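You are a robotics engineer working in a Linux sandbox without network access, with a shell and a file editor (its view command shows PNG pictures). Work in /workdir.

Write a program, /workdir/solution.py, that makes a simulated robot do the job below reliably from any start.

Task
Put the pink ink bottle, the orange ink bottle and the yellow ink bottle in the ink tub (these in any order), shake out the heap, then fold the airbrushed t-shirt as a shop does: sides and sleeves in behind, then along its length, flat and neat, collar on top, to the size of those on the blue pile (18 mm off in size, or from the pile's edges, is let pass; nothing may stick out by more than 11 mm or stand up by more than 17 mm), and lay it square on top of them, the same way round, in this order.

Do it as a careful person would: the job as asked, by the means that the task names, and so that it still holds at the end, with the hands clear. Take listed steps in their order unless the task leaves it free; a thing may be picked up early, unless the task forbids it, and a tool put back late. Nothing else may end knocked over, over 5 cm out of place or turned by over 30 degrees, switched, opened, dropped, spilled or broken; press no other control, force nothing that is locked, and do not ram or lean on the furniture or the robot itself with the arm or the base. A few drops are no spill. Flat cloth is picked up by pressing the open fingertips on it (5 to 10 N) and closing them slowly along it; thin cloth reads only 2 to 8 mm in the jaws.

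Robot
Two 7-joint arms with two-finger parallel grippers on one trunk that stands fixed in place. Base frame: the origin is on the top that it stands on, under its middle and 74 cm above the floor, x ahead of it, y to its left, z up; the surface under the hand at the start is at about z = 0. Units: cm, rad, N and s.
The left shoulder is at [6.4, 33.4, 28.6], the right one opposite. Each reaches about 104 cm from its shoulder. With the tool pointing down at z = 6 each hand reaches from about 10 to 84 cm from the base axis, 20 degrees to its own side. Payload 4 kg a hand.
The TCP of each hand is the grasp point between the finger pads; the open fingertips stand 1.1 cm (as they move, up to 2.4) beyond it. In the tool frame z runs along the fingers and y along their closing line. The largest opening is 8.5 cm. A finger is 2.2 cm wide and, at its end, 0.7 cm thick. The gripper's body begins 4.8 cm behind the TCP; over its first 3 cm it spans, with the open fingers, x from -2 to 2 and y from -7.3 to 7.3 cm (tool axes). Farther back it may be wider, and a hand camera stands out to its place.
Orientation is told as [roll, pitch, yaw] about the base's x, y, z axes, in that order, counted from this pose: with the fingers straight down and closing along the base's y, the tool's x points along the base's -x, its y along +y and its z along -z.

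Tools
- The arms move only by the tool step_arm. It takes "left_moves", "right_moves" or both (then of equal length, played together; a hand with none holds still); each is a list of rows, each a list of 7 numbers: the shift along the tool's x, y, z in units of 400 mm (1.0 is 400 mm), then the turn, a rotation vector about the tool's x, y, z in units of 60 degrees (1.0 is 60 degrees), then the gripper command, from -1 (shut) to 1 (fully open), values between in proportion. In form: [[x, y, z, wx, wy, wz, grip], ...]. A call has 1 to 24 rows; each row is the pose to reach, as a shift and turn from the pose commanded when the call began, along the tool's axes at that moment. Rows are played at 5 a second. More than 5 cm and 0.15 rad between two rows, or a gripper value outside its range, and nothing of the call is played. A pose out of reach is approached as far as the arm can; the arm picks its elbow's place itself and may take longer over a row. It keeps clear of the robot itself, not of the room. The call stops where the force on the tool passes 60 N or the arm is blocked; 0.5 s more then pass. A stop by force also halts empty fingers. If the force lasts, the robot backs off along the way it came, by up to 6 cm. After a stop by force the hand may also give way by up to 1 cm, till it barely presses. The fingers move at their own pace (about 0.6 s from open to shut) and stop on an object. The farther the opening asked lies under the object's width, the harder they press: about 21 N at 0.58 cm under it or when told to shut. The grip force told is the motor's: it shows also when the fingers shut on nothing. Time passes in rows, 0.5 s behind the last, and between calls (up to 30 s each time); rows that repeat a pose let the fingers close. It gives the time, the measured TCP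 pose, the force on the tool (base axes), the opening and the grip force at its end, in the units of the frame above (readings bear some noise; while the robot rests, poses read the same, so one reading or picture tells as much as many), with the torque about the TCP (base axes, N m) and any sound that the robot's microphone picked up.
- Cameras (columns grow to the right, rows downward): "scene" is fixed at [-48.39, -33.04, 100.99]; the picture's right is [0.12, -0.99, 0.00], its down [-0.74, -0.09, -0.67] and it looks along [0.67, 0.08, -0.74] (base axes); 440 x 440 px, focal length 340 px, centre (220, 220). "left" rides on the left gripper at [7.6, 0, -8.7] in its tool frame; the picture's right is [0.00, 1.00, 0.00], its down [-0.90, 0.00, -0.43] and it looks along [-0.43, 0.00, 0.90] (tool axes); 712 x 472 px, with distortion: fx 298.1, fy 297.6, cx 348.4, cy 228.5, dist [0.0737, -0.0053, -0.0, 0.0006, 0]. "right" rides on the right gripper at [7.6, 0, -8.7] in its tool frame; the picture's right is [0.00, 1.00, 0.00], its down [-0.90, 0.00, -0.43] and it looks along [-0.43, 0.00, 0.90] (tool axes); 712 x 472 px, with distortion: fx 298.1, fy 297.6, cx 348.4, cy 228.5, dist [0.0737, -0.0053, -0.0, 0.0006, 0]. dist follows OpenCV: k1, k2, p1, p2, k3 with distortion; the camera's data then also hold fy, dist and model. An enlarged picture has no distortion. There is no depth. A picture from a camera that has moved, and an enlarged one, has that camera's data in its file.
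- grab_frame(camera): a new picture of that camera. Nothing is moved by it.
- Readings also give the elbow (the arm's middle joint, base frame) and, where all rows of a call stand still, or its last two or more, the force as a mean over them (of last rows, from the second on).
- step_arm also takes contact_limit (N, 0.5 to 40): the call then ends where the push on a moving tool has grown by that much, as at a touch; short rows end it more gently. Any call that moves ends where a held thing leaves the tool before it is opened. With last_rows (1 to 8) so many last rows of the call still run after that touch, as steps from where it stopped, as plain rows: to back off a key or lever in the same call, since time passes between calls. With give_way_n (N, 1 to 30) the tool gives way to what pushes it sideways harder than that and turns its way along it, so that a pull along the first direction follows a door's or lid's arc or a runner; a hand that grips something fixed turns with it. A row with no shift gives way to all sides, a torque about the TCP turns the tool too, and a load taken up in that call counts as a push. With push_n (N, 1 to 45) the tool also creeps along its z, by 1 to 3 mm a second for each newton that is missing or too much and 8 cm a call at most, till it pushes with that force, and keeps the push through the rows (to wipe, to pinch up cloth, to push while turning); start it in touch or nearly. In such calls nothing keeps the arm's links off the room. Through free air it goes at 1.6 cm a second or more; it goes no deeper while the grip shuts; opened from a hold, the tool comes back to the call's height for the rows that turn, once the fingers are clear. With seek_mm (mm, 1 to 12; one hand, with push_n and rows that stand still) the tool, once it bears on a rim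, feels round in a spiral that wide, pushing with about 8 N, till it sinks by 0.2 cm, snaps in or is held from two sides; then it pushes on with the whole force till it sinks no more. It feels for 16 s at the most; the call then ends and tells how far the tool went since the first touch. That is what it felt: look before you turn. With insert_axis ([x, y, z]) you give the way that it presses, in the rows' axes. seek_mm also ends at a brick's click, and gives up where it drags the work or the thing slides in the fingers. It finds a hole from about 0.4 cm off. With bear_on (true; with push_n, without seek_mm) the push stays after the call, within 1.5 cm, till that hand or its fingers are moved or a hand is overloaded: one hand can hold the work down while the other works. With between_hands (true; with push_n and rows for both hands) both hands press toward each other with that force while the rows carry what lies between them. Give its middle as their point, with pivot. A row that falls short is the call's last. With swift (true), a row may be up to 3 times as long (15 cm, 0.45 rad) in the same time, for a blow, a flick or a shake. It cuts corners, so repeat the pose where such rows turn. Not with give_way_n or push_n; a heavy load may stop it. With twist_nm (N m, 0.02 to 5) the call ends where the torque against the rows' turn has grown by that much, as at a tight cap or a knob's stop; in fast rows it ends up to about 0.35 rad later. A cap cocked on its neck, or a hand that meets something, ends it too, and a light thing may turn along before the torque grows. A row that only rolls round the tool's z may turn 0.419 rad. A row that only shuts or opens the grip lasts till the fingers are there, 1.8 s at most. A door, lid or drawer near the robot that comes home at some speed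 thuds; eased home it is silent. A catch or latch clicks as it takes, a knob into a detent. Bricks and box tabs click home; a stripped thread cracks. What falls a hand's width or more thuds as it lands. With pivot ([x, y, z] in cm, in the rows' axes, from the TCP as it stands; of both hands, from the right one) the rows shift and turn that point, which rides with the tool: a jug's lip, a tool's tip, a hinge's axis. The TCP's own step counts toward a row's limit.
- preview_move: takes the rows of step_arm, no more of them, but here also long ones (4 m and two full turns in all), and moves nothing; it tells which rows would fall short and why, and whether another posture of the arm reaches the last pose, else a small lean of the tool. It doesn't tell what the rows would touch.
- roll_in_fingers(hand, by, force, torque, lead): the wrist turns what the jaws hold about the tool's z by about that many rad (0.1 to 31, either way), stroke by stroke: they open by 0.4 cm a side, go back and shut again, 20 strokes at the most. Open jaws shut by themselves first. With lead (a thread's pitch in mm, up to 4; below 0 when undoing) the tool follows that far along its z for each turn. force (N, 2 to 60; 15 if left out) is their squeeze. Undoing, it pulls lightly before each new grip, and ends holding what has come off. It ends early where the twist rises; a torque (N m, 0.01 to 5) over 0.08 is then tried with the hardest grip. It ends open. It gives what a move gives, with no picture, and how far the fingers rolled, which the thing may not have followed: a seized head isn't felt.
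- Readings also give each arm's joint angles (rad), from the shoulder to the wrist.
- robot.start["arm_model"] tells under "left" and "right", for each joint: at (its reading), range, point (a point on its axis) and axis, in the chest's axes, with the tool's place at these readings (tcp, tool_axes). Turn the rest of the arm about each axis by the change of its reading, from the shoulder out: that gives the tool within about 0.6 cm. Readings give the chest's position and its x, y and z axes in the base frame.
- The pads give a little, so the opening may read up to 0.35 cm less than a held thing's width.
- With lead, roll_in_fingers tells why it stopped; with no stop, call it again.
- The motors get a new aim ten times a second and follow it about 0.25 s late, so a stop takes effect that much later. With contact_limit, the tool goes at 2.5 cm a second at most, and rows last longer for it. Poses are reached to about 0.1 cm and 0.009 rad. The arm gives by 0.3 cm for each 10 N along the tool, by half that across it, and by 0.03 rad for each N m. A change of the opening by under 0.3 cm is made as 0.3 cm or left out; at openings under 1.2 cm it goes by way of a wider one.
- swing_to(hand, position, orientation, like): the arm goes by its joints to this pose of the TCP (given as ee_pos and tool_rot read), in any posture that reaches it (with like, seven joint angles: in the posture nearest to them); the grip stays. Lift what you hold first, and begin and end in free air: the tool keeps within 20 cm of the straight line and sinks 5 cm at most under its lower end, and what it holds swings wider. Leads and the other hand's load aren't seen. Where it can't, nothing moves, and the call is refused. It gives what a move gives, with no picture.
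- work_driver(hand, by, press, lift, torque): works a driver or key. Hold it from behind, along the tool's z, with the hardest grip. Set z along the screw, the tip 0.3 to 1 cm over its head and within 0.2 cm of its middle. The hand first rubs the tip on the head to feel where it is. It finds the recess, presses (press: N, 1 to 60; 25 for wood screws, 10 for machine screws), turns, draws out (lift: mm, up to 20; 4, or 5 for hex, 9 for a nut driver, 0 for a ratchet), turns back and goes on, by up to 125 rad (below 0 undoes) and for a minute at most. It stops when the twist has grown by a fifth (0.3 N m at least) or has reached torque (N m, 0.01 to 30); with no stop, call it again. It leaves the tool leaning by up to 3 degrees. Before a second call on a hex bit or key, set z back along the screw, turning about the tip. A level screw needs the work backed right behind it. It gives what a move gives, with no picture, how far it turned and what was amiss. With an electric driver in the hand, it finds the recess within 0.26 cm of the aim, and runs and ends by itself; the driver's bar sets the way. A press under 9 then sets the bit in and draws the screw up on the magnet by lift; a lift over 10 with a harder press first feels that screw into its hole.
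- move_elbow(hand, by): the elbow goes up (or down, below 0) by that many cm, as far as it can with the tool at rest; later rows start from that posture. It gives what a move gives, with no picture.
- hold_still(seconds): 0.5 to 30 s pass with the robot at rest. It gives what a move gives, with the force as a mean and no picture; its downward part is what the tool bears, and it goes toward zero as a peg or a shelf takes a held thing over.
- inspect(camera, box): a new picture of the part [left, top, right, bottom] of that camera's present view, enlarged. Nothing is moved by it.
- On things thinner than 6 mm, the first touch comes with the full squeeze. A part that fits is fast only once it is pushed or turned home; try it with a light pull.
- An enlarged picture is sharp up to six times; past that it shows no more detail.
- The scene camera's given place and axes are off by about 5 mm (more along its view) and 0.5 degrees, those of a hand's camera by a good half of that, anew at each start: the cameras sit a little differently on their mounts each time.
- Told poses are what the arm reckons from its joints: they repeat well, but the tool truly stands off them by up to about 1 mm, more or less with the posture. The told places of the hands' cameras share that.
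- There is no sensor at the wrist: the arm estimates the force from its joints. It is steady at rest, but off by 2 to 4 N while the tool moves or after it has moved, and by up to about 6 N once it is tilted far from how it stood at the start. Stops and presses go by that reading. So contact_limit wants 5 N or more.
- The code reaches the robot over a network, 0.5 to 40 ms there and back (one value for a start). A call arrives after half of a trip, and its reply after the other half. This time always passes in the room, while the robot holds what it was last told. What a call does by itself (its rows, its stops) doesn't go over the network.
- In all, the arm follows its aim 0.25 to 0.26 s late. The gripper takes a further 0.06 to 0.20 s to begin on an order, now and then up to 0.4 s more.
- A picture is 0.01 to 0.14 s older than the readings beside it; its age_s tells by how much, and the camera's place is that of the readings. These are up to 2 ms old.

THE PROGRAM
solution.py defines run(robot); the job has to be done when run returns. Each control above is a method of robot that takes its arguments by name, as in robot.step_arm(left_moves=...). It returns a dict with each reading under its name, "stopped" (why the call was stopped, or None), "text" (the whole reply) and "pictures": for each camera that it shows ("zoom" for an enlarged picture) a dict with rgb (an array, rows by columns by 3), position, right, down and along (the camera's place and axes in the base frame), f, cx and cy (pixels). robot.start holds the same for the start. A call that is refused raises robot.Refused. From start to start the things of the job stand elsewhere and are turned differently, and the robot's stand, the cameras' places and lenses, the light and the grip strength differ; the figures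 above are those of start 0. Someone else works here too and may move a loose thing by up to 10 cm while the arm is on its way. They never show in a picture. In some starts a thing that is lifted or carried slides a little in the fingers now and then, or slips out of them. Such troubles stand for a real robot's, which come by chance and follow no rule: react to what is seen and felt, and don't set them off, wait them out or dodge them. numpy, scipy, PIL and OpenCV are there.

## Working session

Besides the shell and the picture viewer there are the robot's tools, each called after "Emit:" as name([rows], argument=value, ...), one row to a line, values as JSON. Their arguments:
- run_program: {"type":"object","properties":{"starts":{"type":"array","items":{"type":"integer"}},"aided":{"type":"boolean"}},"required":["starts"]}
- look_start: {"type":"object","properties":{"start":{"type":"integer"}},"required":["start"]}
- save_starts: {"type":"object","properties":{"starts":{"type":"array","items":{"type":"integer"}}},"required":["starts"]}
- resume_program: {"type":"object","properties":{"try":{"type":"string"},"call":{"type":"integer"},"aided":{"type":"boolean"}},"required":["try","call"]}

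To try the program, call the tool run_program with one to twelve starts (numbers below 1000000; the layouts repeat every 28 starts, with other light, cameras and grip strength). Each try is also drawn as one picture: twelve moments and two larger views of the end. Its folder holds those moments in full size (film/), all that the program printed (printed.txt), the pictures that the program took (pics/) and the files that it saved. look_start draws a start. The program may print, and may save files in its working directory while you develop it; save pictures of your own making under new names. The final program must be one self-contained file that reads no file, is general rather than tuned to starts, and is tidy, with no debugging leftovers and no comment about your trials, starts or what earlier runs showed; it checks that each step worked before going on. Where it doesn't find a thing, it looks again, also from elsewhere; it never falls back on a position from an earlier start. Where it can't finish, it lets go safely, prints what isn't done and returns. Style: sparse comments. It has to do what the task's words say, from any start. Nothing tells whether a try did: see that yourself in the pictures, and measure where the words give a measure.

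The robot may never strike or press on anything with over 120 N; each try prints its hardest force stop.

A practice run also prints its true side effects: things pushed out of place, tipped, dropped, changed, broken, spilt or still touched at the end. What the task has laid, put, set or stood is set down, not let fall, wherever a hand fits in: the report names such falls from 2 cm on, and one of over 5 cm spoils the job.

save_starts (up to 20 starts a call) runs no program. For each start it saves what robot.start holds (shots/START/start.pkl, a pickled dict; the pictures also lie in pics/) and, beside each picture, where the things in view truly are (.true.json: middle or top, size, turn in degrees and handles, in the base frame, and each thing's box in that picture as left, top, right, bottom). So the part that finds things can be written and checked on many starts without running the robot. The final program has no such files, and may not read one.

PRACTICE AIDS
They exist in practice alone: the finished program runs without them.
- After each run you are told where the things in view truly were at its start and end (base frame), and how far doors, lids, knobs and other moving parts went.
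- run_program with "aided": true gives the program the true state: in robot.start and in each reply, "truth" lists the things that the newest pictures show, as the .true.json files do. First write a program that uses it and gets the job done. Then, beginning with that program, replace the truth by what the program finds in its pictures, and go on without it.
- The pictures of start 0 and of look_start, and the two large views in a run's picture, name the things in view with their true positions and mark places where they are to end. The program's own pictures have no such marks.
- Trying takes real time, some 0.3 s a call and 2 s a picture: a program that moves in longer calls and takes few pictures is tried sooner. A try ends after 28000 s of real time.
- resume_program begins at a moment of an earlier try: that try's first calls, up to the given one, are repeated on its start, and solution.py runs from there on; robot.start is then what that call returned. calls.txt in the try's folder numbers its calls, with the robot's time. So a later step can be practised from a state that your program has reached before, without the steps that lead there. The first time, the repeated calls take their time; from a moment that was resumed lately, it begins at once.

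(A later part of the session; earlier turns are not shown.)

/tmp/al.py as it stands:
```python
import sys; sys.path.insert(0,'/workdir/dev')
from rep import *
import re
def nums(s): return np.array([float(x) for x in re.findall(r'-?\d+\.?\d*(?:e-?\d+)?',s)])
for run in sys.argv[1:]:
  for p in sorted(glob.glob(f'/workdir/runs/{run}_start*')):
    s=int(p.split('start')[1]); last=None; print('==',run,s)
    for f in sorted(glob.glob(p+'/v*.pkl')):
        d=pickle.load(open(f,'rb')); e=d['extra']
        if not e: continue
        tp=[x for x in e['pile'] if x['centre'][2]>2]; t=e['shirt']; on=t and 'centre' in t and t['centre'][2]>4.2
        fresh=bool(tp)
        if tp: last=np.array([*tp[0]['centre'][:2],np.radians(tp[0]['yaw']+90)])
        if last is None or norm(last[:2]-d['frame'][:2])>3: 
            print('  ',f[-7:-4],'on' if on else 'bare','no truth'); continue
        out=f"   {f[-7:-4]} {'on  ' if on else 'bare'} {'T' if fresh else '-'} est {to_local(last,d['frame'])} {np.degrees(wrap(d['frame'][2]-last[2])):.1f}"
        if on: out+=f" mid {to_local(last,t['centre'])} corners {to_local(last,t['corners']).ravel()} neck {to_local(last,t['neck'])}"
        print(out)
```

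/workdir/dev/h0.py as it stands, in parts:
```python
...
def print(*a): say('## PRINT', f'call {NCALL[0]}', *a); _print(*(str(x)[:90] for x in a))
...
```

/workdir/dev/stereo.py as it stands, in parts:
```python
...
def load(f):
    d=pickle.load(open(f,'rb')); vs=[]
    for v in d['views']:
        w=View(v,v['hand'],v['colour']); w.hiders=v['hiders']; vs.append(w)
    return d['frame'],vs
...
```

```bash
cd /workdir; cat src/p8*.py | sed -n 420,600p; cat src/p9*.py; grep -n "def find_pile" -A60 src/p4*.py
```

```text
        """The pile's way to the work place."""
        return Lump(np.vstack([self.home.corners(), self.work.corners()]), 0.)

    def off_lane(self, frames):
        return self.lane().distance(to_world(frames[..., None, :], self.home.rim())).min(-1)

    def plan_onto_pile(self, packet, seen=True, pile=None):
        """A lay by the fold that turns the packet over onto the pile at the work place."""
        if pile is None and self.off_lane(packet.frame) < 1:
            raise Failed('the shirt lies in the way of the pile')
        edges, along = self.end_edges(packet, -1, FOLD_HOLD, seen), heading(packet.frame[2])
        options, old, pile = [], self.room.things['pile'], pile or self.work
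        self.room.things['pile'] = pile
        for score, starts in self.edge_holds(edges, along, 5.2, .2, 1., self.hand_order[:1]):
            ends = {hand: to_world(pile.frame, [0, side * FOLD_HOLD]) for hand, side in zip(starts, (-1, 1))}
            lay = self.stacking_lay(starts, pile, turn_between(starts, ends))
            options.append((score + lay.work_out(self.rig), lay))
        self.room.things['pile'] = old
        if not options or max(score for score, _ in options) < -40:
            raise Failed('the shirt cannot be brought to the pile')
        return max(options, key=lambda option: option[0])

    def check_pile_unmoved(self, hand):
        pile = self.room.things['pile']
        view, rim = self.rig.view(hand), at_height(to_world(pile.frame, .6 * pile.rim()), pile.height)
        if (view.sees(rim) & (view.sample(view.bench(), rim) > .5)).any():
            raise Missed('the pile has been moved')

    def slide_pile(self, goal):
        """Draws the bare pile to a place by its top."""
        pile = self.see_pile()
        for _ in range(5):
            if norm(pile.xy - goal.xy) < 2.5:
                break
            try:
                keys = self.plan_pile_slide(pile, goal.frame)[1]
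                self.slide(keys, 12., self.check_pile_unmoved)
                self.room.things['pile'] = pile.at(self.slid_to(pile.frame, keys))
            except Missed as trouble:
                print('Looking at the pile again:', trouble)
            pile = self.see_pile()
        return pile

    def push_pile(self, pile, shift, keys):
        (hand, rows), = keys.items()
        note('push', shift, hand, rows[0])
        self.approach({hand: rows[0]})
        self.clear_way(hand, rows, 0.)
        self.rig.skim(self.rig.script(hand).to({hand: changed(rows[0], (0, 0, 2))}).to(keys, 1.6), ('pile',))
        self.room.things['pile'] = pile.at(pile.frame + [*shift + self.rig.aim[hand][:2] - rows[-1, :2], 0])
        self.rig.play(self.rig.script(hand).by(-2.5 * unit(shift)).by((0, 0, 10)))

    def return_pile(self):
        """Pushes the pile, with the shirt on it, back to where it stood."""
        for tries in range(9, -1, -1):
            pile = self.see_pile(PILE_HEIGHT + PACKET_HEIGHT)
            if norm(pile.xy - self.home.xy) < (1.8 if tries > 4 else 3.8):
                return
            try:
                _, shift, keys = self.plan_pushes(pile, self.home.frame, [1.5, 2.7, 3.9])
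                if keys is None:
                    return
                self.push_pile(pile, shift, keys)
            except Failed as trouble:
                print('Looking at the pile again:', trouble)
                self.free_hands()
        raise GiveUp('the pile is not back in its place')

    def lay_on_pile(self, packet, pile):
        """Takes the packet by its fold, through all its layers, and draws it onto the pile."""
        for least in (.62, .62, .45, .12):
            score, lay = self.plan_onto_pile(packet, True, pile)
            note('onto', score, lay.frame, lay.turn, lay.drop, lay.starts)
            try:
                self.take(lay, toward=heading(packet.frame[2]), press=.2, least=least)
                note('pinched', self)
                return self.lay_down(lay)
            except Missed as trouble:
                print('Looking at the shirt again:', trouble)
                self.free_hands()
                packet = self.see_folded(packet.frame, LENGTH / 2)
        raise Failed('the folded shirt could not be picked up')

    def see_top(self, pile):
        """The shirt on the pile as a block, and whether it lies there neatly, the right way round."""
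        self.room.things['pile'] = Block(pile.frame, pile.size, pile.height + PACKET_HEIGHT)
        views = self.view_pile()
        top, match = find_pile(views, pile.xy, PILE_HEIGHT + PACKET_HEIGHT)
        self.shirt = Shirt(Room(self.room.bench, self.room.walls), views, pile.xy, top.height - 1.6)
        note('pile', self, top, match, views)
        note('top', to_local(pile.frame, top.xy), wrap(top.frame[2] - pile.frame[2]), top.size - pile.size, top.distance(self.shirt.outline).max())
        return top, match > .4 and abs(wrap(top.frame[2] - pile.frame[2])) < .5 and norm(top.xy - pile.xy) < 7

    def square_up(self, pile):
        """Slides the shirt on the pile, by its worst-placed side, till their edges agree; says whether it lies neatly."""
        spots = np.array([[-7., 0], [7, 0], [0, 5], [0, -5]])
        for tries in range(3, -1, -1):
            top, on_pile = self.see_top(pile)
            off = norm(top.corners() - top.at(pile.frame).corners()).max()
            if not on_pile or off < 1.3 or not tries:
                break
            moves = to_world(pile.frame, spots) - to_world(top.frame, spots)
            worst = norm(moves).argmax()
            start, move = shifted(top.frame, spots[worst]), np.r_[moves[worst], wrap(pile.frame[2] - top.frame[2])]
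            slack = np.r_[unit(moves[worst]), 0.]
            frames = start + np.array([0 * move, move + 1.1 * slack, move + .5 * slack])
            score, keys = plan_slide(self.room, frames, [[0, 0]], top.height - .8, ('pile',))
            if score < -20:
                break
            note('nudge', spots[worst], move)
            self.slide(keys, 7.5, self.check_pile_unmoved)
        return on_pile and off < 2.6 and np.abs(top.size - pile.size - .7).max() < 2 and top.distance(self.shirt.outline).max() < 1.6

    def lift_off(self, pile):
        """Takes the shirt off the pile by a corner, and draws it out on the bench."""
        self.see_top(pile)
        self.room.things['pile'] = pile
        for point, inward, _ in self.shirt.tips() * 2:
            point = point + 3.5 * inward
            holds = grips(self.room, [point], [angle(inward) + np.pi / 2], .8, 4., ignore=('pile',))
            rise = (0, 0, pile.height * (pile.distance(point) < 2))
            try:
                lay = self.plan_line([(score, {hand: changed(s, rise) for hand, s in starts.items()}) for score, starts in holds])
                self.take(lay, feel=True)
            except Failed:
                continue
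            self.lay_down(lay, shake=True)
            return self.look_behind(lay, LINE)
        raise GiveUp('the shirt lies untidily on the pile')

    def clear_pile(self, pile):
        """After a bad lay: takes the shirt off the pile and out of its way, and the pile back."""
        self.reach.kept_free = self.lane()
        self.room.things['pile'] = Block(pile.frame, pile.size, pile.height + PACKET_HEIGHT)
        for _ in range(4):
            try:
                try:
                    self.look(self.free_hands())
                    aside = self.shirt.area > 220
                except Failed:
                    aside = False
                if aside and self.lane().distance(self.shirt.outline).min() > 1:
                    break
                self.line_lay(self.shirt.tips()) if aside else self.lift_off(pile)
            except Failed as trouble:
                print('Looking at the shirt again:', trouble)
        self.slide_pile(self.home)
        self.reach.kept_free = self.home

    def stack(self, packet):
        """Turns the packet over onto the pile; says whether it lies there neatly."""
        if norm(self.see_pile().xy - self.home.xy) > 3:
            self.home = self.reach.kept_free = self.room.things['pile']
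            self.plan_ahead()
        packet, _ = self.bring(packet, self.packet_routes, self.plan_onto_pile)
        note('checkpoint staged', packet.frame)
        pile = self.slide_pile(self.work)
        note('checkpoint pile brought', pile.frame, packet.frame, self.home.frame, self.hand_order)
        try:
            self.reach.kept_free = self.lane()
            self.lay_on_pile(packet, pile)
            note('checkpoint laid')
            neat = self.square_up(pile)
            if self.lays_left > 14 and not neat:
                raise Failed('the shirt does not lie neatly on the pile')
        except Failed:
            self.clear_pile(pile)
            raise
        note('checkpoint squared')
        self.return_pile()
        return neat


# ---------------------------------------------------------------- the job

def run(robot):
    rig = Rig(robot)
    to_do = ['put the ink bottles in the tub', 'shake out the t-shirt, fold it and lay it neatly on the pile']
    try:
        look_round(rig)
        note('room', rig)
        tidy_bottles(rig)
        del to_do[0]
        note('checkpoint bottles')
        if Folder(rig).fold_and_stack():
            del to_do[0]
        to_do.append('make sure that the bottles are still in the tub')
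        tidy_bottles(rig)
        del to_do[-1]
    except Exception as trouble:
        note('trace')
        print('Stopped:', trouble)
    for hand in HANDS:
        if rig.aim[hand][6] < OPEN or rig.aim[hand][2] < 14:
            rig.let_go(hand)
    print('Not done: ' + '; '.join(to_do) if to_do else 'Done.')
21:def find_pile(views, near, height=PILE_HEIGHT):
22-    """The top shirt of the pile, its frame pointing from the print to the collar, and how clearly it was seen."""
23-    grid = Grid(near, 24, .25)
24-    mosaic = Mosaic(grid, views, height - 1.4)
25-    cloth = mosaic(lambda view: np.maximum(view.shirt(), ~view.bench() & (view.light < 4.2)))
26-    pile, match = fit_rectangle(grid, (2 * cloth - 1) * mosaic.seen, PILE_SIZE, height + .2, True)
27-    printed = (mosaic(View.inked) > .5) & (pile.distance(grid.xy) < 0)
28-    if grid.area(printed) < 25:
29-        return pile, 0.
30-    quarters = np.round(wrap(angle(pile.xy - grid.xy[printed].mean(0)) - pile.frame[2]) / (np.pi / 2))
31-    pile.frame[2] += quarters * np.pi / 2
32-    pile.size = pile.size[::-1] if quarters % 2 else pile.size
33-    return pile, match
34-
35-
36-def find_things(room, views):
37-    """Enters the pile, the heap, the tub and the rags in the room; returns what was not found."""
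38-    grid = Grid(room.bench.corners(), 2, .5)
39-    mosaic, on_bench = Mosaic(grid, views, 2.), room.bench.distance(grid.xy) < 1
40-    inked = (mosaic(View.inked) > .5) & on_bench
41-    blue = grid.opened((mosaic(View.shirt) > .7) & on_bench & ~inked, 1.)
42-    shirts = []
43-    for part in grid.parts(grid.opened(blue | inked, 2.5), 70):
44-        if grid.area(part & blue) > 100:
45-            shirts.append(part)
46-        else:
47-            whole = ndimage.binary_dilation(part, iterations=12, mask=inked)
48-            room.things[f'rag {len(room.things)}'] = Lump(grid.outline(whole), 5.5)
49-    piles = [find_pile(views, grid.xy[part].mean(0)) for part in shirts]
50-    if piles and max(match for _, match in piles) > .4:
51-        room.things['pile'] = max(piles, key=lambda found: found[1])[0]
52-        heaps = [part for part in shirts if room.things['pile'].distance(grid.xy[part].mean(0)) > 0]
53-        if heaps:
54-            room.things['heap'] = Lump(grid.outline(heaps[0]), 9.)
55-    grey = np.minimum(mosaic(View.grey), 1 - 4 * mosaic(View.bench)) > .5
56-    for part in grid.parts(grid.opened(grey & (room.bench.distance(grid.xy) < -3), 2.), 50):
57-        tub = find_tub(room, views, grid.xy[part].mean(0))
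58-        if tub:
59-            room.things['tub'] = tub
60-            break
61-    spot_bottles(room, views, INKS)
62-    return [name for name in ('pile', 'heap', 'tub', *INKS) if name not in room.things]
63-
64-
65-def ink_spot(room, view, ink):
66-    """The pixel in the middle of a bottle's coloured body, or None."""
67-    mask, twin = view.inked(ink), room.things.get({'orange': 'yellow', 'yellow': 'orange'}.get(ink)) if view.dazzled else None
68-    if view.dazzled and ink == 'orange' and ink in room.things:
69-        mask |= view.inked('yellow')
70-    _, _, stats, pixels = cv2.connectedComponentsWithStats(mask.astype(np.uint8))
71-    coloured = [thing for name, thing in room.things.items() if name.startswith(('pile', 'heap', 'rag'))]
72-    spots = []
73-    for i in 1 + np.argsort(-stats[1:, 4])[:8]:
74-        point, low = at_height(view.ground(pixels[i], 5.), 5.), view.ground(pixels[i], 3.)
75-        area = stats[i, 4] * (norm(point - view.position) / view.focal[0]) ** 2
76-        around = point + np.array([[1.5, 0, 0], [-1.5, 0, 0], [0, 1.5, 0], [0, -1.5, 0]])
77-        if (2.5 < area < 28 and view.sees(around).all() and room.bench.distance(point) < 0
78-                and all(thing.distance(low) > 1.5 for thing in coloured) and not (twin and twin.distance(point) < .7)):
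79-            astray = min(room.things[ink].distance(point), 12.) if ink in room.things else 0.
80-            spots.append((area - .7 * astray, i))
81-    return pixels[max(spots)[1]] if spots else None
```

```bash
cd /workdir; cat src/p6*.py | sed -n 1,140p; cat dev/t_pipe.py
```

```text
# ---------------------------------------------------------------- planning what the hands do with cloth

class Reach:
    """Rasters of the free part of the bench, and of how easily each hand gets to a place or pinches there."""
    HEIGHTS, CLOSINGS = (3., 30., 55., 72.), 12

    def __init__(self, room):
        self.room, self.grid = room, Grid(room.bench.corners(), 18, 3.)
        self.ease, self.pinch_ease, self.fine = {}, {}, Grid(room.bench.corners(), 18, 1.)
        posts = [room.things[name].distance(self.fine.xy) for name in (*HANDS, 'mast')]
        self.space = np.minimum(room.free(self.fine.xy, ignore=('pile',)), np.min(posts, 0) - 2)
        self.kept_free = room.things['pile']
        self.headroom = np.min(posts + [room.wall_gap(self.fine.xy)], 0) - 2
        spots = to_world(room.bench.frame, product(*(np.arange(-half, half, 2.) for half in room.bench.size / 2)))
        self.spots = spots[room.free(spots, ignore=('pile',)) > 1]
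        self.frames = np.concatenate([at_height(self.spots, room.bench.frame[2] + turn) for turn in np.arange(36) * np.pi / 18])
        near = room.bench.distance(self.grid.xy) < 18
        for hand in HANDS:
            az = azimuth(hand, self.grid.xy[near])
            for z in self.HEIGHTS:
                leans = np.arange(-.3, .76, .15) if z < 10 else np.arange(0, 1.6, .25)
                options = state(self.grid.xy[near], z, az, leans[:, None, None] * heading(az), 4.)
                ease = np.minimum(room.margin(hand, options, ignore=('pile',)), 8.) - (z < 10) * 7 * np.abs(leans)[:, None]
                self.ease[hand, z] = np.full(near.shape, -30.)
                self.ease[hand, z][near] = ease.max(0)
            self.pinch_ease[hand] = self.rate_pinches(hand)

    def rate_pinches(self, hand):
        near = (self.room.bench.distance(self.grid.xy) < 4) & (self.ease[hand, 3.] > -8)
        xy, table = self.grid.xy[near], np.full((self.CLOSINGS, *near.shape), -30.)
        az, leans = azimuth(hand, xy), np.array([-.7, -.45, -.22, 0, .22, .45, .7])[:, None]
        for k in range(2 * self.CLOSINGS):
            yaw = az + wrap(k * np.pi / self.CLOSINGS + np.pi / 2 - az)
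            lean = leans[..., None] * heading(yaw)
            margin = self.room.margin(hand, state(xy - 2.2 * lean, 2.5, yaw, lean, 4.5), ignore=('pile',))
            score = np.minimum(margin, 6) - 7 * np.abs(leans) - .3 * np.abs(yaw - az)
            table[k % self.CLOSINGS][near] = np.maximum(table[k % self.CLOSINGS][near], score.max(0))
        table = np.max([table, np.roll(table, 1, 0) - 1, np.roll(table, -1, 0) - 1], 0)
        return np.concatenate([table, table[:1]])

    def free(self, xy, give=0.):
        """The room for cloth to lie here; it may overlap other things by the give, but has to keep off the tub."""
        space = np.minimum(self.fine.sample(self.space, xy, -20.), self.kept_free.distance(xy))
        return np.minimum(space + give, 2 * self.room.things['tub'].distance(xy) - 4)

    def tall(self, xy, overhang):
        """The room for cloth to hang here, which may be that far beyond the bench."""
        return np.minimum(self.fine.sample(self.headroom, xy, -20.), overhang - self.room.bench.distance(xy))

    def of(self, hand, xy, z=3.):
        level = min(self.HEIGHTS, key=lambda height: abs(height - z))
        return self.grid.sample(self.ease[hand, level], xy, -30.)

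    def of_pinch(self, hand, xy, closing):
        index = [closing % np.pi * self.CLOSINGS / np.pi, *((xy - self.grid.origin) / self.grid.cell).T]
        return ndimage.map_coordinates(self.pinch_ease[hand], index, order=1, cval=-30.)

    def of_pair(self, frames, points, closing=None, ends=None, hands=HANDS):
        """For each frame, the ease of pinching two of its points, the first with one of these hands, and of taking them on."""
        options = []
        for first in hands:
            ease = []
            for pair, direction in [(points, closing)] + ([] if ends is None else [(ends, None)]):
                spots = dict(zip((first, OTHER[first]), (to_world(frames, point) for point in pair)))
                ease.append(uncrossed(spots['left'], spots['right']) + 3)
                ease += [self.of(hand, xy) if direction is None else self.of_pinch(hand, xy, frames[:, 2] + direction)
                         for hand, xy in spots.items()]
            options.append(np.min(ease, 0))
        return np.max(options, 0)


def uncrossed(left, right):
    """Positive where the hands can stand at these two points without the arms crossing."""
    left, right = np.asarray(left)[..., :2], np.asarray(right)[..., :2]
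    gaps = []
    for hand, own, foreign in (('left', left, right), ('right', right, left)):
        arm = own - SHOULDER[hand][:2]
        t = np.clip(((foreign - SHOULDER[hand][:2]) * arm).sum(-1) / (1e-6 + (arm ** 2).sum(-1)), 0, 1)
        side = (unit(perp(arm)) * (foreign - own)).sum(-1) * (1 if hand == 'right' else -1)
        gaps.append(norm(SHOULDER[hand][:2] + t[..., None] * arm - foreign) * np.where((side < 0) & (t < 1), -1, 1))
    return np.minimum(*gaps) - 12


def pinches(room, hand, xy, closing, slack, opening, step, ignore):
    """For each way round, the best states that put both fingertips on the point, closing about along a direction.

    The finger that lies ahead in that direction stands higher by the step."""
    found = []
    for flip in (0., np.pi):
        turn, lean = product(np.linspace(-slack, slack, 5), np.arange(-.75, .76, .075)).T
        az = azimuth(hand, xy)
        yaw = az + wrap(closing + np.pi / 2 + flip - az) + turn
        leans = lean[:, None] * heading(yaw) + step / opening * heading(closing + turn)
        tip = tip_length(opening)
        options = state(xy - tip * np.sinc(lean / np.pi)[:, None] * leans,
                        step / 2 * (1 + 1.4 / opening) + tip * np.cos(norm(leans)) + .9 * np.abs(np.sin(lean)), yaw, leans, opening)
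        margin = np.minimum(room.margin(hand, options, ignore=ignore), room.margin(hand, changed(options, (0, 0, 9))))
        score = np.minimum(margin, 6) + 3 * np.minimum(margin - 1, 0) - 7 * np.abs(lean) - 2.5 * np.abs(turn) - .5 * np.abs(yaw - az)
        best = [i for i in np.argsort(-score)[:45] if margin[i] > 0]
        if best:
            found.append((score[best], options[best]))
    return found


def grips(room, points, closings, slack, opening, hands=HANDS, step=0., ignore=()):
    """Ways to pinch one point or two, the first with one of these hands: (score, {hand: state}), in the points' order."""
    def ways(hand, i):
        return pinches(room, hand, points[i], closings[i], slack, opening, step, ignore)

    if len(points) == 1:
        return [(scores[0], {hand: states[0]}) for hand in hands for scores, states in ways(hand, 0)]
    found = []
    for first in hands:
        if uncrossed(*(points if first == 'left' else points[::-1])) > -6:
            for (one, a), (two, b) in itertools.product(ways(first, 0), ways(OTHER[first], 1)):
                gap = arm_gap(posture(first, a)[1][:, None], posture(OTHER[first], b)[1])
                score = .5 * np.minimum(one[:, None], two) + .25 * (one[:, None] + two) + np.minimum(gap - 3, 0) - 99 * (gap < 0)
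                i, j = np.unravel_index(score.argmax(), score.shape)
                if gap[i, j] > 0:
                    found.append((score[i, j], {first: a[i], OTHER[first]: b[j]}))
    return found


def with_leans(room, keys, fixed, wishes=None, shun=(0., 0.)):
    """The hands' keys with leans that keep them clear of the room and of each other."""
    hands = sorted(keys, key=lambda hand: -norm(keys[hand][-1][:2] - SHOULDER[hand][:2]))
    other = None
    for hand in (hands + hands[:1])[:2 * len(hands) - 1]:
        keys[hand] = fit_leans(room, hand, keys[hand], fixed, other, wish=wishes[hand] if wishes else 0., shun=shun)[0]
        other = posture(hand, keys[hand])[1]
    return keys


def middle(states):
    return np.mean([tips_of(s) for s in states.values()], 0)


def spread_to(states, span):
    """Two hands' states, moved along the line between them to that distance."""
import sys; sys.path.insert(0,'/workdir/dev')
from rep import *
def outline_of(poly,frame,printed=True):
    o=resampled(to_world(frame,poly),.5); return dict(outline=o,printed=to_world(frame,PRINT_AT+product(np.arange(-6,6,.3),np.arange(-6,6,.3))) if printed else np.zeros((0,2)))
FULL=np.vstack([HALF_SHIRT,HALF_SHIRT[-2:0:-1]*[1,-1]])
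def put(f,poly,frame,printed=False):
    f.shirt=shirt_of(outline_of(poly,frame,printed)); f.shirt.z=.5; f.match=Match(f.shirt,frame)
def rect(b): return np.array([[1,1],[-1,1],[-1,-1],[1,-1]])*b.size/2
for s in map(int,sys.argv[1:]):
    t0=time.time(); rig,f=folder(None,s); T=lambda fr:f'({rig.tab(fr)[0]:.0f},{rig.tab(fr)[1]:.0f},{np.degrees(angle(rig.tab(to_world(fr,[1,0]))-rig.tab(fr))):.0f})'
    print(f'== {s} init {time.time()-t0:.0f}s L',rig.tab(SHOULDER['left']),'R',rig.tab(SHOULDER['right']),'work',T(f.work.frame),f.hand_order,{k[0][0]+str(k[1]):float(round(v,1)) for k,v in f.prospects.items()},f'{f.rate_work_place(f.work,0)[0]:.1f}',flush=True)
    # open shirts: where a side lay would put them, both ways round
    for side in (1,-1):
        held=np.array([HEM_CORNER+[1.4,-1.4],SHOULDER_SEAM+[-2,-.6]]); F=lay_frame(*held); fp=footprint_of(F,4.)
        frames,base=places(f.reach,fp*[1,side,1]); e=f.reach.of_pair(frames,to_local(F,fold_line(-1))*[1,side],side*(np.pi/2-F[2]),to_local(F,held)*[1,side],hands=['left' if side>0 else 'right'])
        i=(np.minimum(e,5)+base).argmax(); S=shifted(frames[i],to_local(F,[0,0])*[1,side],-side*F[2]); put(f,FULL,S,True); t0=time.time(); out=f' open {T(S)}'
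        try:
            sc,lay=f.plan_first_fold(-side,-99); m=side
            F=lay_frame(*fold_line(1)); S=shifted(lay.frame,to_local(F,[0,-1.5])*[1,m],-m*F[2]); out+=f' fold1 {lay.score:.1f} {T(S)} run {-lay.way[0,0]:.0f}'
            half=FULL.copy(); half[:,1]=np.minimum(half[:,1]*m,10.8)*m; half=np.array([p for p,q in zip(half,FULL) if q[1]*m<18]); put(f,half,S)
            sd,cr,flat=f.creased_side(); p=best_of(f.plan_side_fold,[(sd,cr)]); out+=f' side {p and round(p[0],1)}'
            strip=Block(shifted(cr,[24.2,-sd*f.width/2]),[48.5,21.3],3); f.slide=lambda k,*a:f.rig.aim.update({h:x[-1] for h,x in k.items()})
            def sf(fr,l):
                global out; b=Block(fr,[48.5,21.3] if l>35 else [23.6,22],3); put(f,rect(b),fr); out+=f'>{T(fr)}'; return b
            f.see_folded=sf; out+=' strip'; strip,_=f.bring(sf(strip.frame,48),f.strip_routes,f.plan_length_fold); out+=f' len {f.plan_length_fold(strip)[0]:.1f} packet'
            pk,_=f.bring(sf(shifted(strip.frame,[12.3,0]),24),f.packet_routes,f.plan_onto_pile); sc,lay=f.plan_onto_pile(pk); out+=f' onto {sc:.1f} turn {lay.turn:.1f}'
        except Failed as e: out+=f' FAILED {e}'
        print(out,f'{time.time()-t0:.0f}s',flush=True)
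```

```bash
cd /workdir; python /tmp/al.py 032; for s in runs/032_*; do echo $s; grep -E "^(.{0,12})(top|nudge) " $s/log.txt | cut -c1-170; done
```

```text
== 032 36
   v01 bare T est [ 0.3 -0.3] -2.1
   v23 bare T est [ 0.3 -0.3] -1.8
   v26 bare T est [ 0.3 -0.3] -2.0
   v27 bare T est [ 0.1 -0.3] -1.4
   v28 on   T est [ 0.8 -0.2] -3.0 mid [ 0.5 -0.3] corners [ -9.3  10.6 -10.1 -10.   11.6 -10.9  11.1   9.6] neck [12.7 -1. ]
   v29 on   T est [ 0.8 -0.2] -3.0 mid [ 0.5 -0.3] corners [ -9.3  10.6 -10.1 -10.   11.6 -10.9  11.1   9.6] neck [12.7 -1. ]
   v30 on   T est [ 0.9 -0.8] -2.6 mid [ 0.5 -0.3] corners [-10.1 -10.   11.5 -11.   11.2   9.6  -9.2  10.6] neck [12.7 -1. ]
   v31 on   T est [ 1.1 -0.6] -3.0 mid [ 0.4 -0.3] corners [ -9.4  10.6 -10.  -10.2  11.5 -11.   11.1   9.5] neck [12.6 -1. ]
   v32 on   T est [ 1.2 -0.6] -1.9 mid [ 0.4 -0.2] corners [ -9.4  10.7 -10.  -10.   11.6 -10.9  11.1   9.6] neck [12.6 -0.9]
== 032 39
   v01 bare T est [-0.1 -0.3] -2.4
   v14 bare T est [-0.  -0.3] -2.3
   v17 bare T est [-0.1 -0.3] -2.2
   v18 bare T est [-0.2 -0.6] -1.6
   v21 on   - est [-0.2 -0.3] 0.2 mid [-0.5 -0.4] corners [-11.4  -9.3  10.7 -11.6   9.9  11.6 -11.3   8.9] neck [11.7 -1.5]
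   v22 on   - est [-0.2 -0.3] 0.1 mid [-0.5 -0.4] corners [-11.4  -9.3  10.7 -11.6   9.9  11.6 -11.3   8.9] neck [11.7 -1.5]
   v23 on   T est [ 0.  -1.5] -1.5 mid [-0.5 -1.9] corners [-11.7 -10.6  10.1 -12.7  10.3  10.  -11.    8. ] neck [11.5 -3.3]
== 032 40
   v01 bare T est [-0.1 -0.2] -1.7
   v12 bare - est [-0.1  0.4] -1.5
   v15 bare - est [0.1 0.3] -1.4
   v16 bare T est [0.1 0. ] -1.1
   v17 on   T est [0.4 0.2] 1.4 mid [-0.1 -0.3] corners [-11.2   9.5 -10.9  -9.7   9.9 -12.2  11.5  11.2] neck [11.5  1.1]
   v18 on   T est [0.4 0.2] 1.4 mid [-0.1 -0.3] corners [-11.2   9.5 -10.9  -9.7   9.9 -12.2  11.5  11.2] neck [11.5  1.1]
   v19 on no truth
== 032 43
   v01 bare no truth
   v18 bare no truth
   v21 bare no truth
   v22 bare T est [-0.4 -0.2] -3.0
   v23 on   T est [0.2 0.8] -3.0 mid [-0.7  0.5] corners [-12.7  -8.2  10.3  -9.5  13.   11.2  -9.8   9.9] neck [11.1 -1. ]
   v24 on   T est [0.  0.8] -3.0 mid [-0.7  0.5] corners [-12.7  -8.2  10.3  -9.5  13.   11.2  -9.8   9.9] neck [11.1 -1. ]
   v25 on no truth
== 032 44
   v01 bare T est [0.4 0.1] -2.3
   v24 bare T est [ 0.3 -0.5] -2.5
   v25 bare T est [ 0.2 -0.5] -2.6
   v26 bare T est [ 0.4 -0.5] -2.7
   v27 on   - est [-0.3 -0.6] -0.7 mid [-1.4 -0.3] corners [-12.3 -10.   11.4 -10.3  11.2  11.5 -10.9  10.1] neck [10.4 -1.4]
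   v28 on   - est [-0.3 -0.7] -0.6 mid [-1.4 -0.3] corners [-12.3 -10.   11.4 -10.3  11.2  11.5 -10.9  10.1] neck [10.4 -1.4]
   v29 on no truth
   v30 on   T est [ 0.3 -1.2] -3.0 mid [-0.2 -1.3] corners [ -9.3   9.6 -11.4 -10.5  12.2 -11.3  13.   10.2] neck [11.6 -2.8]
== 032 46
   v01 bare T est [-0.4  0. ] -2.1
   v19 bare T est [-0.1 -0.5] -1.5
   v22 bare T est [-0.  -0.5] -1.7
   v23 bare T est [-0.6 -0.3] -1.4
   v24 on   T est [-0.2 -0.7] 0.2 mid [-0.7 -0.3] corners [-12.1   8.  -11.1  -9.9  11.3 -11.7  11.8   8.6] neck [10.2  1.7]
   v25 on   T est [-0.2 -0.7] -0.4 mid [-0.6 -0.2] corners [-11.7   8.5 -10.8  -9.7  11.3 -11.7  11.9   8.7] neck [10.4  1.6]
   v26 on   T est [-0.2 -0.7] -0.4 mid [-0.6 -0.2] corners [-11.7   8.5 -10.8  -9.7  11.3 -11.7  11.9   8.7] neck [10.4  1.6]
   v27 on no truth
   v28 on   T est [-0.5 -0. ] -1.0 mid [-0.6 -0.2] corners [-11.7   8.6 -10.9  -9.8  11.2 -11.8  12.    8.5] neck [10.5  1.6]
== 032 49
   v01 bare T est [ 0.5 -0.2] -1.9
   v22 bare T est [ 0.5 -0.3] -1.9
   v25 bare T est [ 0.6 -0.1] -2.1
   v26 bare T est [ 0.3 -0.2] -2.0
   v27 on   T est [ 0.3 -0.5] -1.0 mid [-0.9 -0.5] corners [-11.    9.5 -11.6  -9.8  10.5 -10.5  11.9   9.3] neck [10.8 -0.6]
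   v28 on   T est [ 0.2 -0.5] -1.1 mid [-0.9 -0.5] corners [-11.    9.5 -11.6  -9.8  10.5 -10.5  11.9   9.3] neck [10.8 -0.6]
   v29 on no truth
== 032 50
   v01 bare T est [-0.3  0.3] -1.9
   v12 bare T est [0.3 0.2] -1.9
   v15 bare T est [0.3 0.2] -1.8
   v16 bare no truth
   v17 on no truth
   v18 on no truth
   v19 on   T est [ 0.3 -0.9] -2.6 mid [-1.2 -1.2] corners [-12.3  -8.6   8.1 -13.6  10.5   9.5 -11.7   8.8] neck [10.5  0.5]
   v20 on   T est [-0.3 -1. ] -2.7 mid [-0.6 -1.3] corners [-11.4  -8.9   8.4 -13.9  11.1   9.3 -11.    8.9] neck [11.   0.3]
== 032 51
   v01 bare T est [0.5 0. ] -1.8
== 032 53
   v01 bare T est [ 0.1 -0.3] -2.1
   v12 bare T est [ 0.1 -0.3] -2.2
   v15 bare T est [ 0.1 -0.3] -2.3
   v16 bare T est [ 0.  -0.4] -1.6
   v17 on   T est [0.1 0.3] 0.9 mid [-0.4  0.8] corners [-11.5   8.6 -11.4  -8.4  10.   -9.3   9.3  12.8] neck [11.7  0.2]
   v18 on   T est [0.2 0.3] 0.9 mid [-0.4  0.8] corners [-11.5   8.6 -11.4  -8.4  10.   -9.3   9.3  12.8] neck [11.7  0.2]
   v19 on no truth
   v20 on no truth
== 032 54
   v01 bare T est [ 0.2 -0.5] -2.0
   v22 bare T est [0.5 0.1] -1.9
   v25 bare T est [0.6 0.1] -2.5
   v26 bare T est [-0.1 -0.4] -3.1
   v27 on   T est [ 0.2 -1. ] -5.6 mid [ 0.2 -0.6] corners [-11.2  -9.1  10.4 -12.2  12.1   8.9  -8.5  10.3] neck [12.3 -2.2]
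   v28 on   T est [ 0.2 -0.5] -4.5 mid [ 0.1 -0.2] corners [-10.9  -9.1  10.4 -11.8  11.8   9.7  -8.9  10.4] neck [12.3 -1.1]
   v29 on   T est [ 0.2 -0.6] -4.4 mid [ 0.1 -0.2] corners [-10.9  -9.1  10.4 -11.8  11.8   9.7  -8.9  10.4] neck [12.3 -1.1]
   v30 on no truth
   v31 on   T est [ 0.9 -0.1] -2.9 mid [ 0.4 -0.3] corners [-10.7  -9.2  10.6 -12.   12.2   9.6  -8.7  10.4] neck [12.5 -1.3]
   v32 on   T est [ 1.1 -0.1] -2.9 mid [ 0.4 -0.3] corners [-10.6  -9.2  10.6 -11.9  12.2   9.6  -8.6  10.3] neck [12.5 -1.3]
== 032 58
   v01 bare T est [-0.2 -0.3] -2.9
   v21 bare T est [-0.1 -0.3] -2.7
   v24 bare T est [ 0.  -0.5] -2.9
   v25 on   T est [-0.3 -0.8] -6.3 mid [-0.9 -0.6] corners [-12.1  -9.    8.9 -12.2  11.7   7.7 -10.2   9.8] neck [11.6 -1.1]
   v26 on   T est [-0.2 -0.5] -6.2 mid [-0.6 -0.3] corners [-11.6  -9.    9.1 -12.   11.8   8.6 -10.1   9.9] neck [11.7 -0.4]
   v27 on   T est [-0.1 -0.6] -6.4 mid [-0.6 -0.3] corners [-11.6  -9.    9.1 -12.   11.8   8.6 -10.1   9.9] neck [11.7 -0.4]
runs/032_start36
## PLACED top 7.6 size None corners [-10.64  10.23 -10.39 -10.38  11.31 -10.16   9.77  10.37] own [10.95  3.35 11.88 -6.07  4.46  3.96  1.43 -3.09 11.89 -0.17] [5.0, 4.7,
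## PLACED top 7.6 size None corners [-10.63  10.25 -10.4  -10.36  11.3  -10.15   9.78  10.38] own [10.95  3.36 11.88 -6.06  4.46  3.98  1.43 -3.07 11.89 -0.16] [5.0, 4.7,
## PLACED top 7.6 size None corners [-10.59  -9.71  11.03  -9.71   9.78  10.85 -10.64  10.91] own [10.9   3.9  11.64 -5.58  4.37  4.5   1.19 -2.46 11.77  0.33] [5.1, 4.7,
## PLACED top 7.6 size None corners [-11.01  10.68 -10.61 -10.12  10.99  -9.82   9.49  10.68] own [10.69  3.78 11.59 -5.52  4.09  4.38  1.09 -2.62 11.49  0.28] [5.1, 4.2,
## PLACED top 7.6 size None corners [-10.92  10.89 -10.89  -9.82  10.72 -10.03   9.58  10.53] own [10.63  3.68 11.38 -5.75  4.05  4.33  0.88 -2.66 11.39  0.05] [5.1, 4.2,
runs/032_start39
## PLACED top 7.6 size None corners [-11.29  -8.99  10.78 -11.36  10.14  11.87 -11.12   9.29] own [11.56  5.76 11.63 -8.38  2.24  4.38  3.52 -4.94 11.84 -1.24] [5.5, 4.8,
## PLACED top 7.6 size None corners [-11.28  -8.99  10.8  -11.32  10.12  11.91 -11.13   9.29] own [11.54  5.81 11.65 -8.34  2.23  4.41  3.53 -4.92 11.84 -1.19] [5.5, 4.8,
## PLACED top 7.5 size None corners [-11.54  -9.45  10.39 -10.91   9.91  11.7  -11.28   9.2 ] own [11.29  5.47 11.46 -8.64  2.05  4.21  3.23 -5.24 11.52 -1.53] [5.5, 4.5,
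runs/032_start40
## PLACED top 7.7 size None corners [-11.39   9.59 -11.56  -9.65   9.13 -12.63  11.34  10.68] own [ 12.28   6.23   9.65 -10.17   3.82   0.87   4.78  -4.2   11.05   0.64] 
## PLACED top 7.7 size None corners [-11.38   9.61 -11.56  -9.63   9.12 -12.63  11.35  10.68] own [ 12.28   6.22   9.64 -10.17   3.82   0.87   4.78  -4.2   11.05   0.63] 
## PLACED top 7.7 size None corners [-11.44   9.49 -11.3   -9.83   9.52 -12.25  11.23  11.  ] own [12.26  6.56 10.02 -9.87  3.84  1.08  4.94 -3.96 11.14  0.9 ] [4.9, 5.3,
runs/032_start43
## PLACED top 7.6 size None corners [-12.42  -9.66  10.68  -9.68  12.29  11.12 -10.41   8.63] own [12.89  9.12  9.38 -5.58  2.39  3.53  5.39 -3.57 10.99 -1.18] [4.3, 5.8,
## PLACED top 7.6 size None corners [-12.29  -9.68  10.81  -9.66  12.4   11.14 -10.3    8.62] own [13.    9.14  9.51 -5.56  2.5   3.53  5.51 -3.56 11.11 -1.16] [4.3, 5.8,
## PLACED top 7.5 size None corners [-11.86  -9.1   11.22  -8.94  12.6   11.68  -9.88   9.37] own [13.28  9.74  9.84 -4.95  2.76  4.13  5.84 -2.91 11.44 -0.58] [4.3, 5.8,
runs/032_start44
## PLACED top 7.2 size None corners [-11.87  -9.56  11.85  -9.58  11.36  12.28 -10.78  10.55] own [11.72  7.69 11.83 -7.38  0.18  3.51  1.28 -3.41 10.65 -0.66] [3.7, 4.9,
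## PLACED top 7.2 size None corners [-11.93  -9.41  11.79  -9.51  11.37  12.35 -10.77  10.7 ] own [11.72  7.76 11.77 -7.3   0.16  3.63  1.24 -3.3  10.62 -0.58] [3.7, 4.9,
## PLACED top 7.3 size None corners [-12.19 -10.15  11.54 -10.1   11.4   11.53 -10.75  10.06] own [11.65  6.83 11.56 -8.49  0.05  2.72  1.02 -4.34 10.49 -1.54] [3.6, 4.3,
## PLACED top 7.3 size None corners [-10.18  10.26 -11.18  -9.94  12.42  -9.44  12.02  12.06] own [12.32  7.46 12.52 -7.94  0.82  3.16  1.92 -3.94 11.32 -1.04] [3.6, 4.4,
runs/032_start46
## PLACED top 7.4 size None corners [-11.9    8.78 -10.94  -9.1   11.53 -11.04  12.08   9.32] own [12.55  6.09 12.14 -6.13  4.32  4.79  2.14 -4.04 10.42  2.42] [5.9, 5.8,
## PLACED top 7.4 size None corners [-11.53   9.08 -10.48  -9.08  11.6  -10.94  12.02   9.44] own [12.55  6.12 12.15 -6.13  4.54  4.87  2.07 -3.99 10.62  2.37] [5.9, 5.8,
## PLACED top 7.4 size None corners [-11.58   9.09 -10.52  -9.07  11.57 -10.91  11.97   9.47] own [12.5   6.15 12.11 -6.1   4.49  4.9   2.03 -3.97 10.57  2.4 ] [5.9, 5.8,
## PLACED top 7.4 size None corners [-11.54   9.09 -10.56  -9.23  11.57 -10.91  12.13   9.38] own [12.59  6.06 12.17 -6.14  4.58  4.86  2.07 -4.04 10.66  2.42] [5.9, 5.8,
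## PLACED top 7.3 size None corners [-11.36   8.42 -10.25  -9.9   11.86 -11.5   12.33   8.81] own [12.8   5.52 12.54 -6.73  4.8   4.18  2.34 -4.69 10.93  1.85] [5.9, 5.8,
runs/032_start49
## PLACED top 7.7 size None corners [-11.48   9.87 -11.69  -9.49  10.39  -9.78  11.46   9.96] own [11.88  5.06 10.65 -5.78  0.62  4.02  2.53 -5.34 10.57  0.09] [5.0, 5.6,
## PLACED top 7.7 size None corners [-11.45   9.84 -11.62  -9.52  10.46  -9.76  11.48   9.99] own [11.91  5.09 10.71 -5.75  0.66  4.02  2.59 -5.33 10.62  0.12] [5.0, 5.6,
## PLACED top 7.7 size None corners [-11.38   9.67 -11.51  -9.85  10.6  -10.11  11.65   9.67] own [12.01  4.74 10.79 -6.11  0.85  3.78  2.61 -5.62 10.67 -0.2 ] [5.0, 5.5,
runs/032_start50
## PLACED top 7.7 size None corners [-11.84  -8.37   8.87 -12.42   9.97  10.85 -12.08   8.81] own [ 11.     5.14   8.68 -10.63   5.26  -0.75   3.79  -2.91  10.5    1.92] 
## PLACED top 7.7 size None corners [-11.86  -8.36   8.85 -12.43   9.98  10.84 -12.08   8.83] own [ 10.99   5.13   8.66 -10.64   5.25  -0.75   3.78  -2.91  10.5    1.91] 
## PLACED top 7.7 size None corners [-12.17  -8.21   8.39 -12.32   9.73  10.91 -12.38   9.14] own [ 10.71   5.17   8.2  -10.46   4.96  -0.66   3.33  -2.81  10.16   1.94] 
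## PLACED top 7.7 size None corners [-10.76  -8.44   9.28 -12.47  10.84  10.82 -11.17   9.31] own [ 11.73   5.05   8.96 -10.59   5.91  -0.85   4.32  -2.96  11.2    1.78] 
runs/032_start51
runs/032_start53
## PLACED top 7.9 size None corners [-11.52   8.48 -11.67  -8.52   9.71  -9.74   9.35  12.37] own [10.41  9.75 10.18 -4.95  1.3   2.99  5.2  -3.77 11.55 -0.27] [4.0, 4.9,
## PLACED top 7.9 size None corners [-11.52   8.51 -11.7   -8.49   9.69  -9.74   9.34  12.37] own [10.4   9.75 10.16 -4.94  1.29  3.    5.18 -3.76 11.54 -0.27] [4.0, 4.9,
## PLACED top 7.9 size None corners [-11.18   8.52 -11.63  -8.58   9.72 -10.09   9.77  12.05] own [10.91  9.37 10.31 -5.32  1.59  2.73  5.28 -4.01 11.7  -0.7 ] [3.9, 4.9,
## PLACED top 7.9 size None corners [-11.82  -8.95   9.7  -10.1    8.77  12.21 -11.64   8.36] own [10.44  9.67 10.13 -5.34  1.19  2.61  5.09 -4.14 11.47 -0.68] [3.8, 4.9,
runs/032_start54
## PLACED top 7.7 size None corners [-10.59  -9.24  11.17 -10.17  10.83  10.94  -9.77  10.31] own [11.24  6.25  9.91 -4.42  4.3   2.54  4.65 -3.15 12.12 -0.11] [4.8, 5.2,
## PLACED top 7.8 size None corners [-10.35  -9.44  11.08 -10.38  10.82  11.12  -9.86  10.18] own [11.25  6.33  9.91 -3.91  4.35  2.14  4.59 -2.95 12.1   0.35] [5.2, 5.1,
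## PLACED top 7.8 size None corners [-10.42  -9.39  11.01 -10.35  10.78  11.15  -9.91  10.23] own [11.2   6.36  9.85 -3.88  4.3   2.18  4.52 -2.91 12.05  0.38] [5.2, 5.1,
## PLACED top 7.7 size None corners [-11.44  -9.29  10.01 -10.41   9.89  11.19 -11.    10.38] own [10.29  6.4   8.81 -3.89  3.31  2.31  3.59 -2.96 11.09  0.36] [5.1, 5.1,
## PLACED top 7.6 size None corners [-11.12  -9.65  10.32 -11.41  10.85  10.28 -10.07  10.  ] own [11.16  5.46  9.39 -4.9   4.09  1.54  4.13 -3.77 11.65 -0.66] [4.9, 5.0,
## PLACED top 7.6 size None corners [-11.2   -9.69  10.08 -11.29  10.59  10.32 -10.25   9.95] own [10.96  5.43  9.23 -4.87  3.89  1.54  3.99 -3.77 11.45 -0.6 ] [4.9, 5.0,
runs/032_start58
## PLACED top 7.6 size None corners [-10.81  -9.46  10.49 -10.32  11.01   9.76 -10.98   9.4 ] own [10.65  3.63 10.9  -6.27  5.08  3.74  1.17 -5.19 11.9   1.  ] [5.1, 4.6,
## PLACED top 7.8 size None corners [-10.42  -9.67  10.49 -10.43  10.91  10.35 -11.01   9.24] own [10.23  3.94 10.66 -6.57  5.16  4.09  1.37 -5.17 11.75  1.36] [5.0, 4.3,
## PLACED top 7.8 size None corners [-10.44  -9.56  10.48 -10.26  10.84  10.52 -11.07   9.36] own [10.18  4.11 10.64 -6.4   5.11  4.24  1.35 -5.02 11.71  1.53] [5.0, 4.3,
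```

```bash
cd /workdir; python - <<'E'
import json,glob
for s in (0,1,2,3,7,11,24):
    for f in sorted(glob.glob(f'shots/{s}/pics/*scene*.true.json'))[:1]:
        d=json.load(open(f)); d=d if isinstance(d,list) else d.get('things',d)
        print(s,[{k:v for k,v in t.items() if k!='box'} for t in d if 'fold' in str(t).lower() or 'pile' in str(t).lower()])
E
sed -n 1,20p src/p4*.py; grep -n "note(" src/p[1-79]*.py; cat dev/mk.sh; cat dev/fake.py | head -60
```

```text
0 []
1 [{'name': 'folded t-shirt', 'centre': [21.9, -79.9, 3.1], 'size': [21.5, 24.4, 2.1], 'yaw': -89.0, 'tilt': 0, 'foot_top_z': [2.1, 4.1]}, {'name': 'folded t-shirt', 'centre': [22.8, -79.5, 1.0], 'size': [21.5, 24.4, 2.1], 'yaw': -92.0, 'tilt': 0, 'foot_top_z': [-0.2, 2.2]}]
2 [{'name': 'folded t-shirt', 'centre': [61.4, 36.4, 3.1], 'size': [21.5, 24.4, 2.1], 'yaw': 40.0, 'tilt': 0, 'foot_top_z': [2.1, 4.1]}]
3 [{'name': 'folded t-shirt', 'centre': [33.0, 81.1, 3.1], 'size': [21.5, 24.4, 2.1], 'yaw': 83.0, 'tilt': 0, 'foot_top_z': [2.1, 4.1]}, {'name': 'folded t-shirt', 'centre': [32.1, 81.4, 1.0], 'size': [21.5, 24.4, 2.1], 'yaw': 81.0, 'tilt': 0, 'foot_top_z': [-0.2, 2.2]}]
7 [{'name': 'folded t-shirt', 'centre': [73.5, 37.8, 3.1], 'size': [21.5, 24.4, 2.1], 'yaw': 49.0, 'tilt': 0, 'foot_top_z': [2.1, 4.1]}, {'name': 'folded t-shirt', 'centre': [72.1, 38.1, 1.0], 'size': [21.5, 24.4, 2.1], 'yaw': 47.0, 'tilt': 0, 'foot_top_z': [-0.2, 2.2]}]
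11 [{'name': 'folded t-shirt', 'centre': [34.8, 82.2, 3.1], 'size': [21.5, 24.4, 2.1], 'yaw': 94.0, 'tilt': 0, 'foot_top_z': [2.1, 4.1]}, {'name': 'folded t-shirt', 'centre': [33.7, 81.6, 1.0], 'size': [21.5, 24.4, 2.1], 'yaw': 91.0, 'tilt': 0, 'foot_top_z': [-0.2, 2.2]}]
24 [{'name': 'folded t-shirt', 'centre': [66.2, 34.1, 3.1], 'size': [21.5, 24.4, 2.1], 'yaw': 56.0, 'tilt': 0, 'foot_top_z': [2.1, 4.1]}, {'name': 'folded t-shirt', 'centre': [64.5, 34.0, 1.0], 'size': [21.5, 24.4, 2.1], 'yaw': 54.0, 'tilt': 0, 'foot_top_z': [-0.2, 2.2]}]

# ---------------------------------------------------------------- the things on the bench

TUB_SIZE, TUB_HEIGHT = np.array([15., 13.]), 4.5
PILE_SIZE, PILE_HEIGHT = np.array([23., 21.]), 4.1  # the size only starts the search
BOTTLE_RADIUS, BOTTLE_HEIGHT = 1.8, 9.9


def standing(xy):
    return Block([*xy, 0], [0, 0], BOTTLE_HEIGHT + .4, BOTTLE_RADIUS)


def find_tub(room, views, near):
    grid = Grid(near, 16, .3)
    evidence = np.minimum(*(Mosaic(grid, views, z)(lambda view: 1. * view.grey() - view.bench()) for z in (.3, TUB_HEIGHT)))
    evidence[room.bench.distance(grid.xy) > 0] = 0
    tub, match = fit_rectangle(grid, evidence, TUB_SIZE, TUB_HEIGHT)
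    return tub if match > .4 else None


src/p4_things.py:189:    note('bottle plan', score, *plan)
src/p4_things.py:249:    note('bottle', rig, ink, [fit])
src/p4_things.py:267:    note('tub', rig, old.frame, tub.frame)
src/p4_things.py:276:    note('tub held', rig, old.frame, tub and tub.frame)
src/p7_cloth.py:25:            note('unplanned', plan.__name__, choice if len(str(choice)) < 60 else '', trouble)
src/p7_cloth.py:141:        note('hang', self)
src/p7_cloth.py:321:            note('lay', kind, lay.score, lay.frame, lay.way[0], span, lay.starts)
src/p7_cloth.py:327:        note('did', kind)
src/p9_run.py:10:        note('room', rig)
src/p9_run.py:13:        note('checkpoint bottles')
src/p9_run.py:20:        note('trace')
#!/bin/bash
# usage: mk.sh "starts list" limit parts...
cd /workdir; S=$1; L=$2; shift; shift
cat "$@" > solution.py; echo "STARTS=[$S]; LIMIT=$L" >> solution.py; python -m py_compile solution.py && wc -l solution.py
"""kinematic stand-in for catching Python errors"""
import pickle, json, sys, os, numpy as np, time
from scipy.spatial.transform import Rotation
class Refused(Exception): pass
class Fake:
    Refused = Refused
    def __init__(s, k):
        s.start = pickle.load(open(f'/workdir/shots/{k}/start.pkl', 'rb'))
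        T = {}
        for c in ('scene', 'left', 'right'):
            for x in json.load(open(f'/workdir/shots/{k}/pics/000_{c}.true.json'))['things']: T[x['name']] = x
        s.start['truth'] = list(T.values())
        s.r = {a: b for a, b in s.start.items() if a != 'pictures'}; s.r['stopped'] = None
    def axes(s, h): return Rotation.from_euler('xyz', s.r[h + '_tool_rot']).as_matrix() * [-1, 1, -1]
    def step_arm(s, **a):
        for h in ('left', 'right'):
            if h + '_moves' in a:
                m = np.array(a[h + '_moves']); assert 1 <= len(m) <= 24
                k = 3 if a.get('swift') else 1
                R = Rotation.from_rotvec(np.vstack([[0, 0, 0], m[:, 3:6] * np.pi / 3]))
                d = np.linalg.norm(np.diff(np.vstack([[0, 0, 0], m[:, :3] * 40]), axis=0), axis=1).max(); t = (R[:-1].inv() * R[1:]).magnitude().max()
                if d > 5 * k or t > .15 * k: raise Refused(f'row too long {d} {t}')
                A = s.axes(h)
                s.r[h + '_ee_pos'] = (np.array(s.r[h + '_ee_pos']) + A @ m[-1, :3] * 40).round(2).tolist()
                s.r[h + '_tool_rot'] = Rotation.from_matrix(A @ R[-1].as_matrix() * [-1, 1, -1]).as_euler('xyz').tolist()
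                s.r[h + '_width'] = max(round((m[-1, 6] + 1) * 4.25, 2), .4); n = len(m)
        s.r['t'] += .2 * n + .5
        return dict(s.r)
    def swing_to(s, hand, position, orientation, like=None):
        s.r[hand+"_ee_pos"]=position; s.r[hand+"_tool_rot"]=orientation; return dict(s.r)
    def hold_still(s, seconds): s.r['t'] += seconds; return dict(s.r)
    def grab_frame(s, camera): return dict(s.r, pictures={camera: s.start['pictures'][camera]})
    def inspect(s, camera, box): return dict(s.r, pictures={'zoom': s.start['pictures'][camera]})
if __name__ == '__main__':
    k = int(sys.argv[1]); d = f'/tmp/fake_start{k}'; os.makedirs(d, exist_ok=True); os.chdir(d)
    if os.path.exists('log.txt'): os.remove('log.txt')
    g = {}; exec(compile(open('/workdir/solution.py').read(), 'solution.py', 'exec'), g); g['run'](Fake(k))
```

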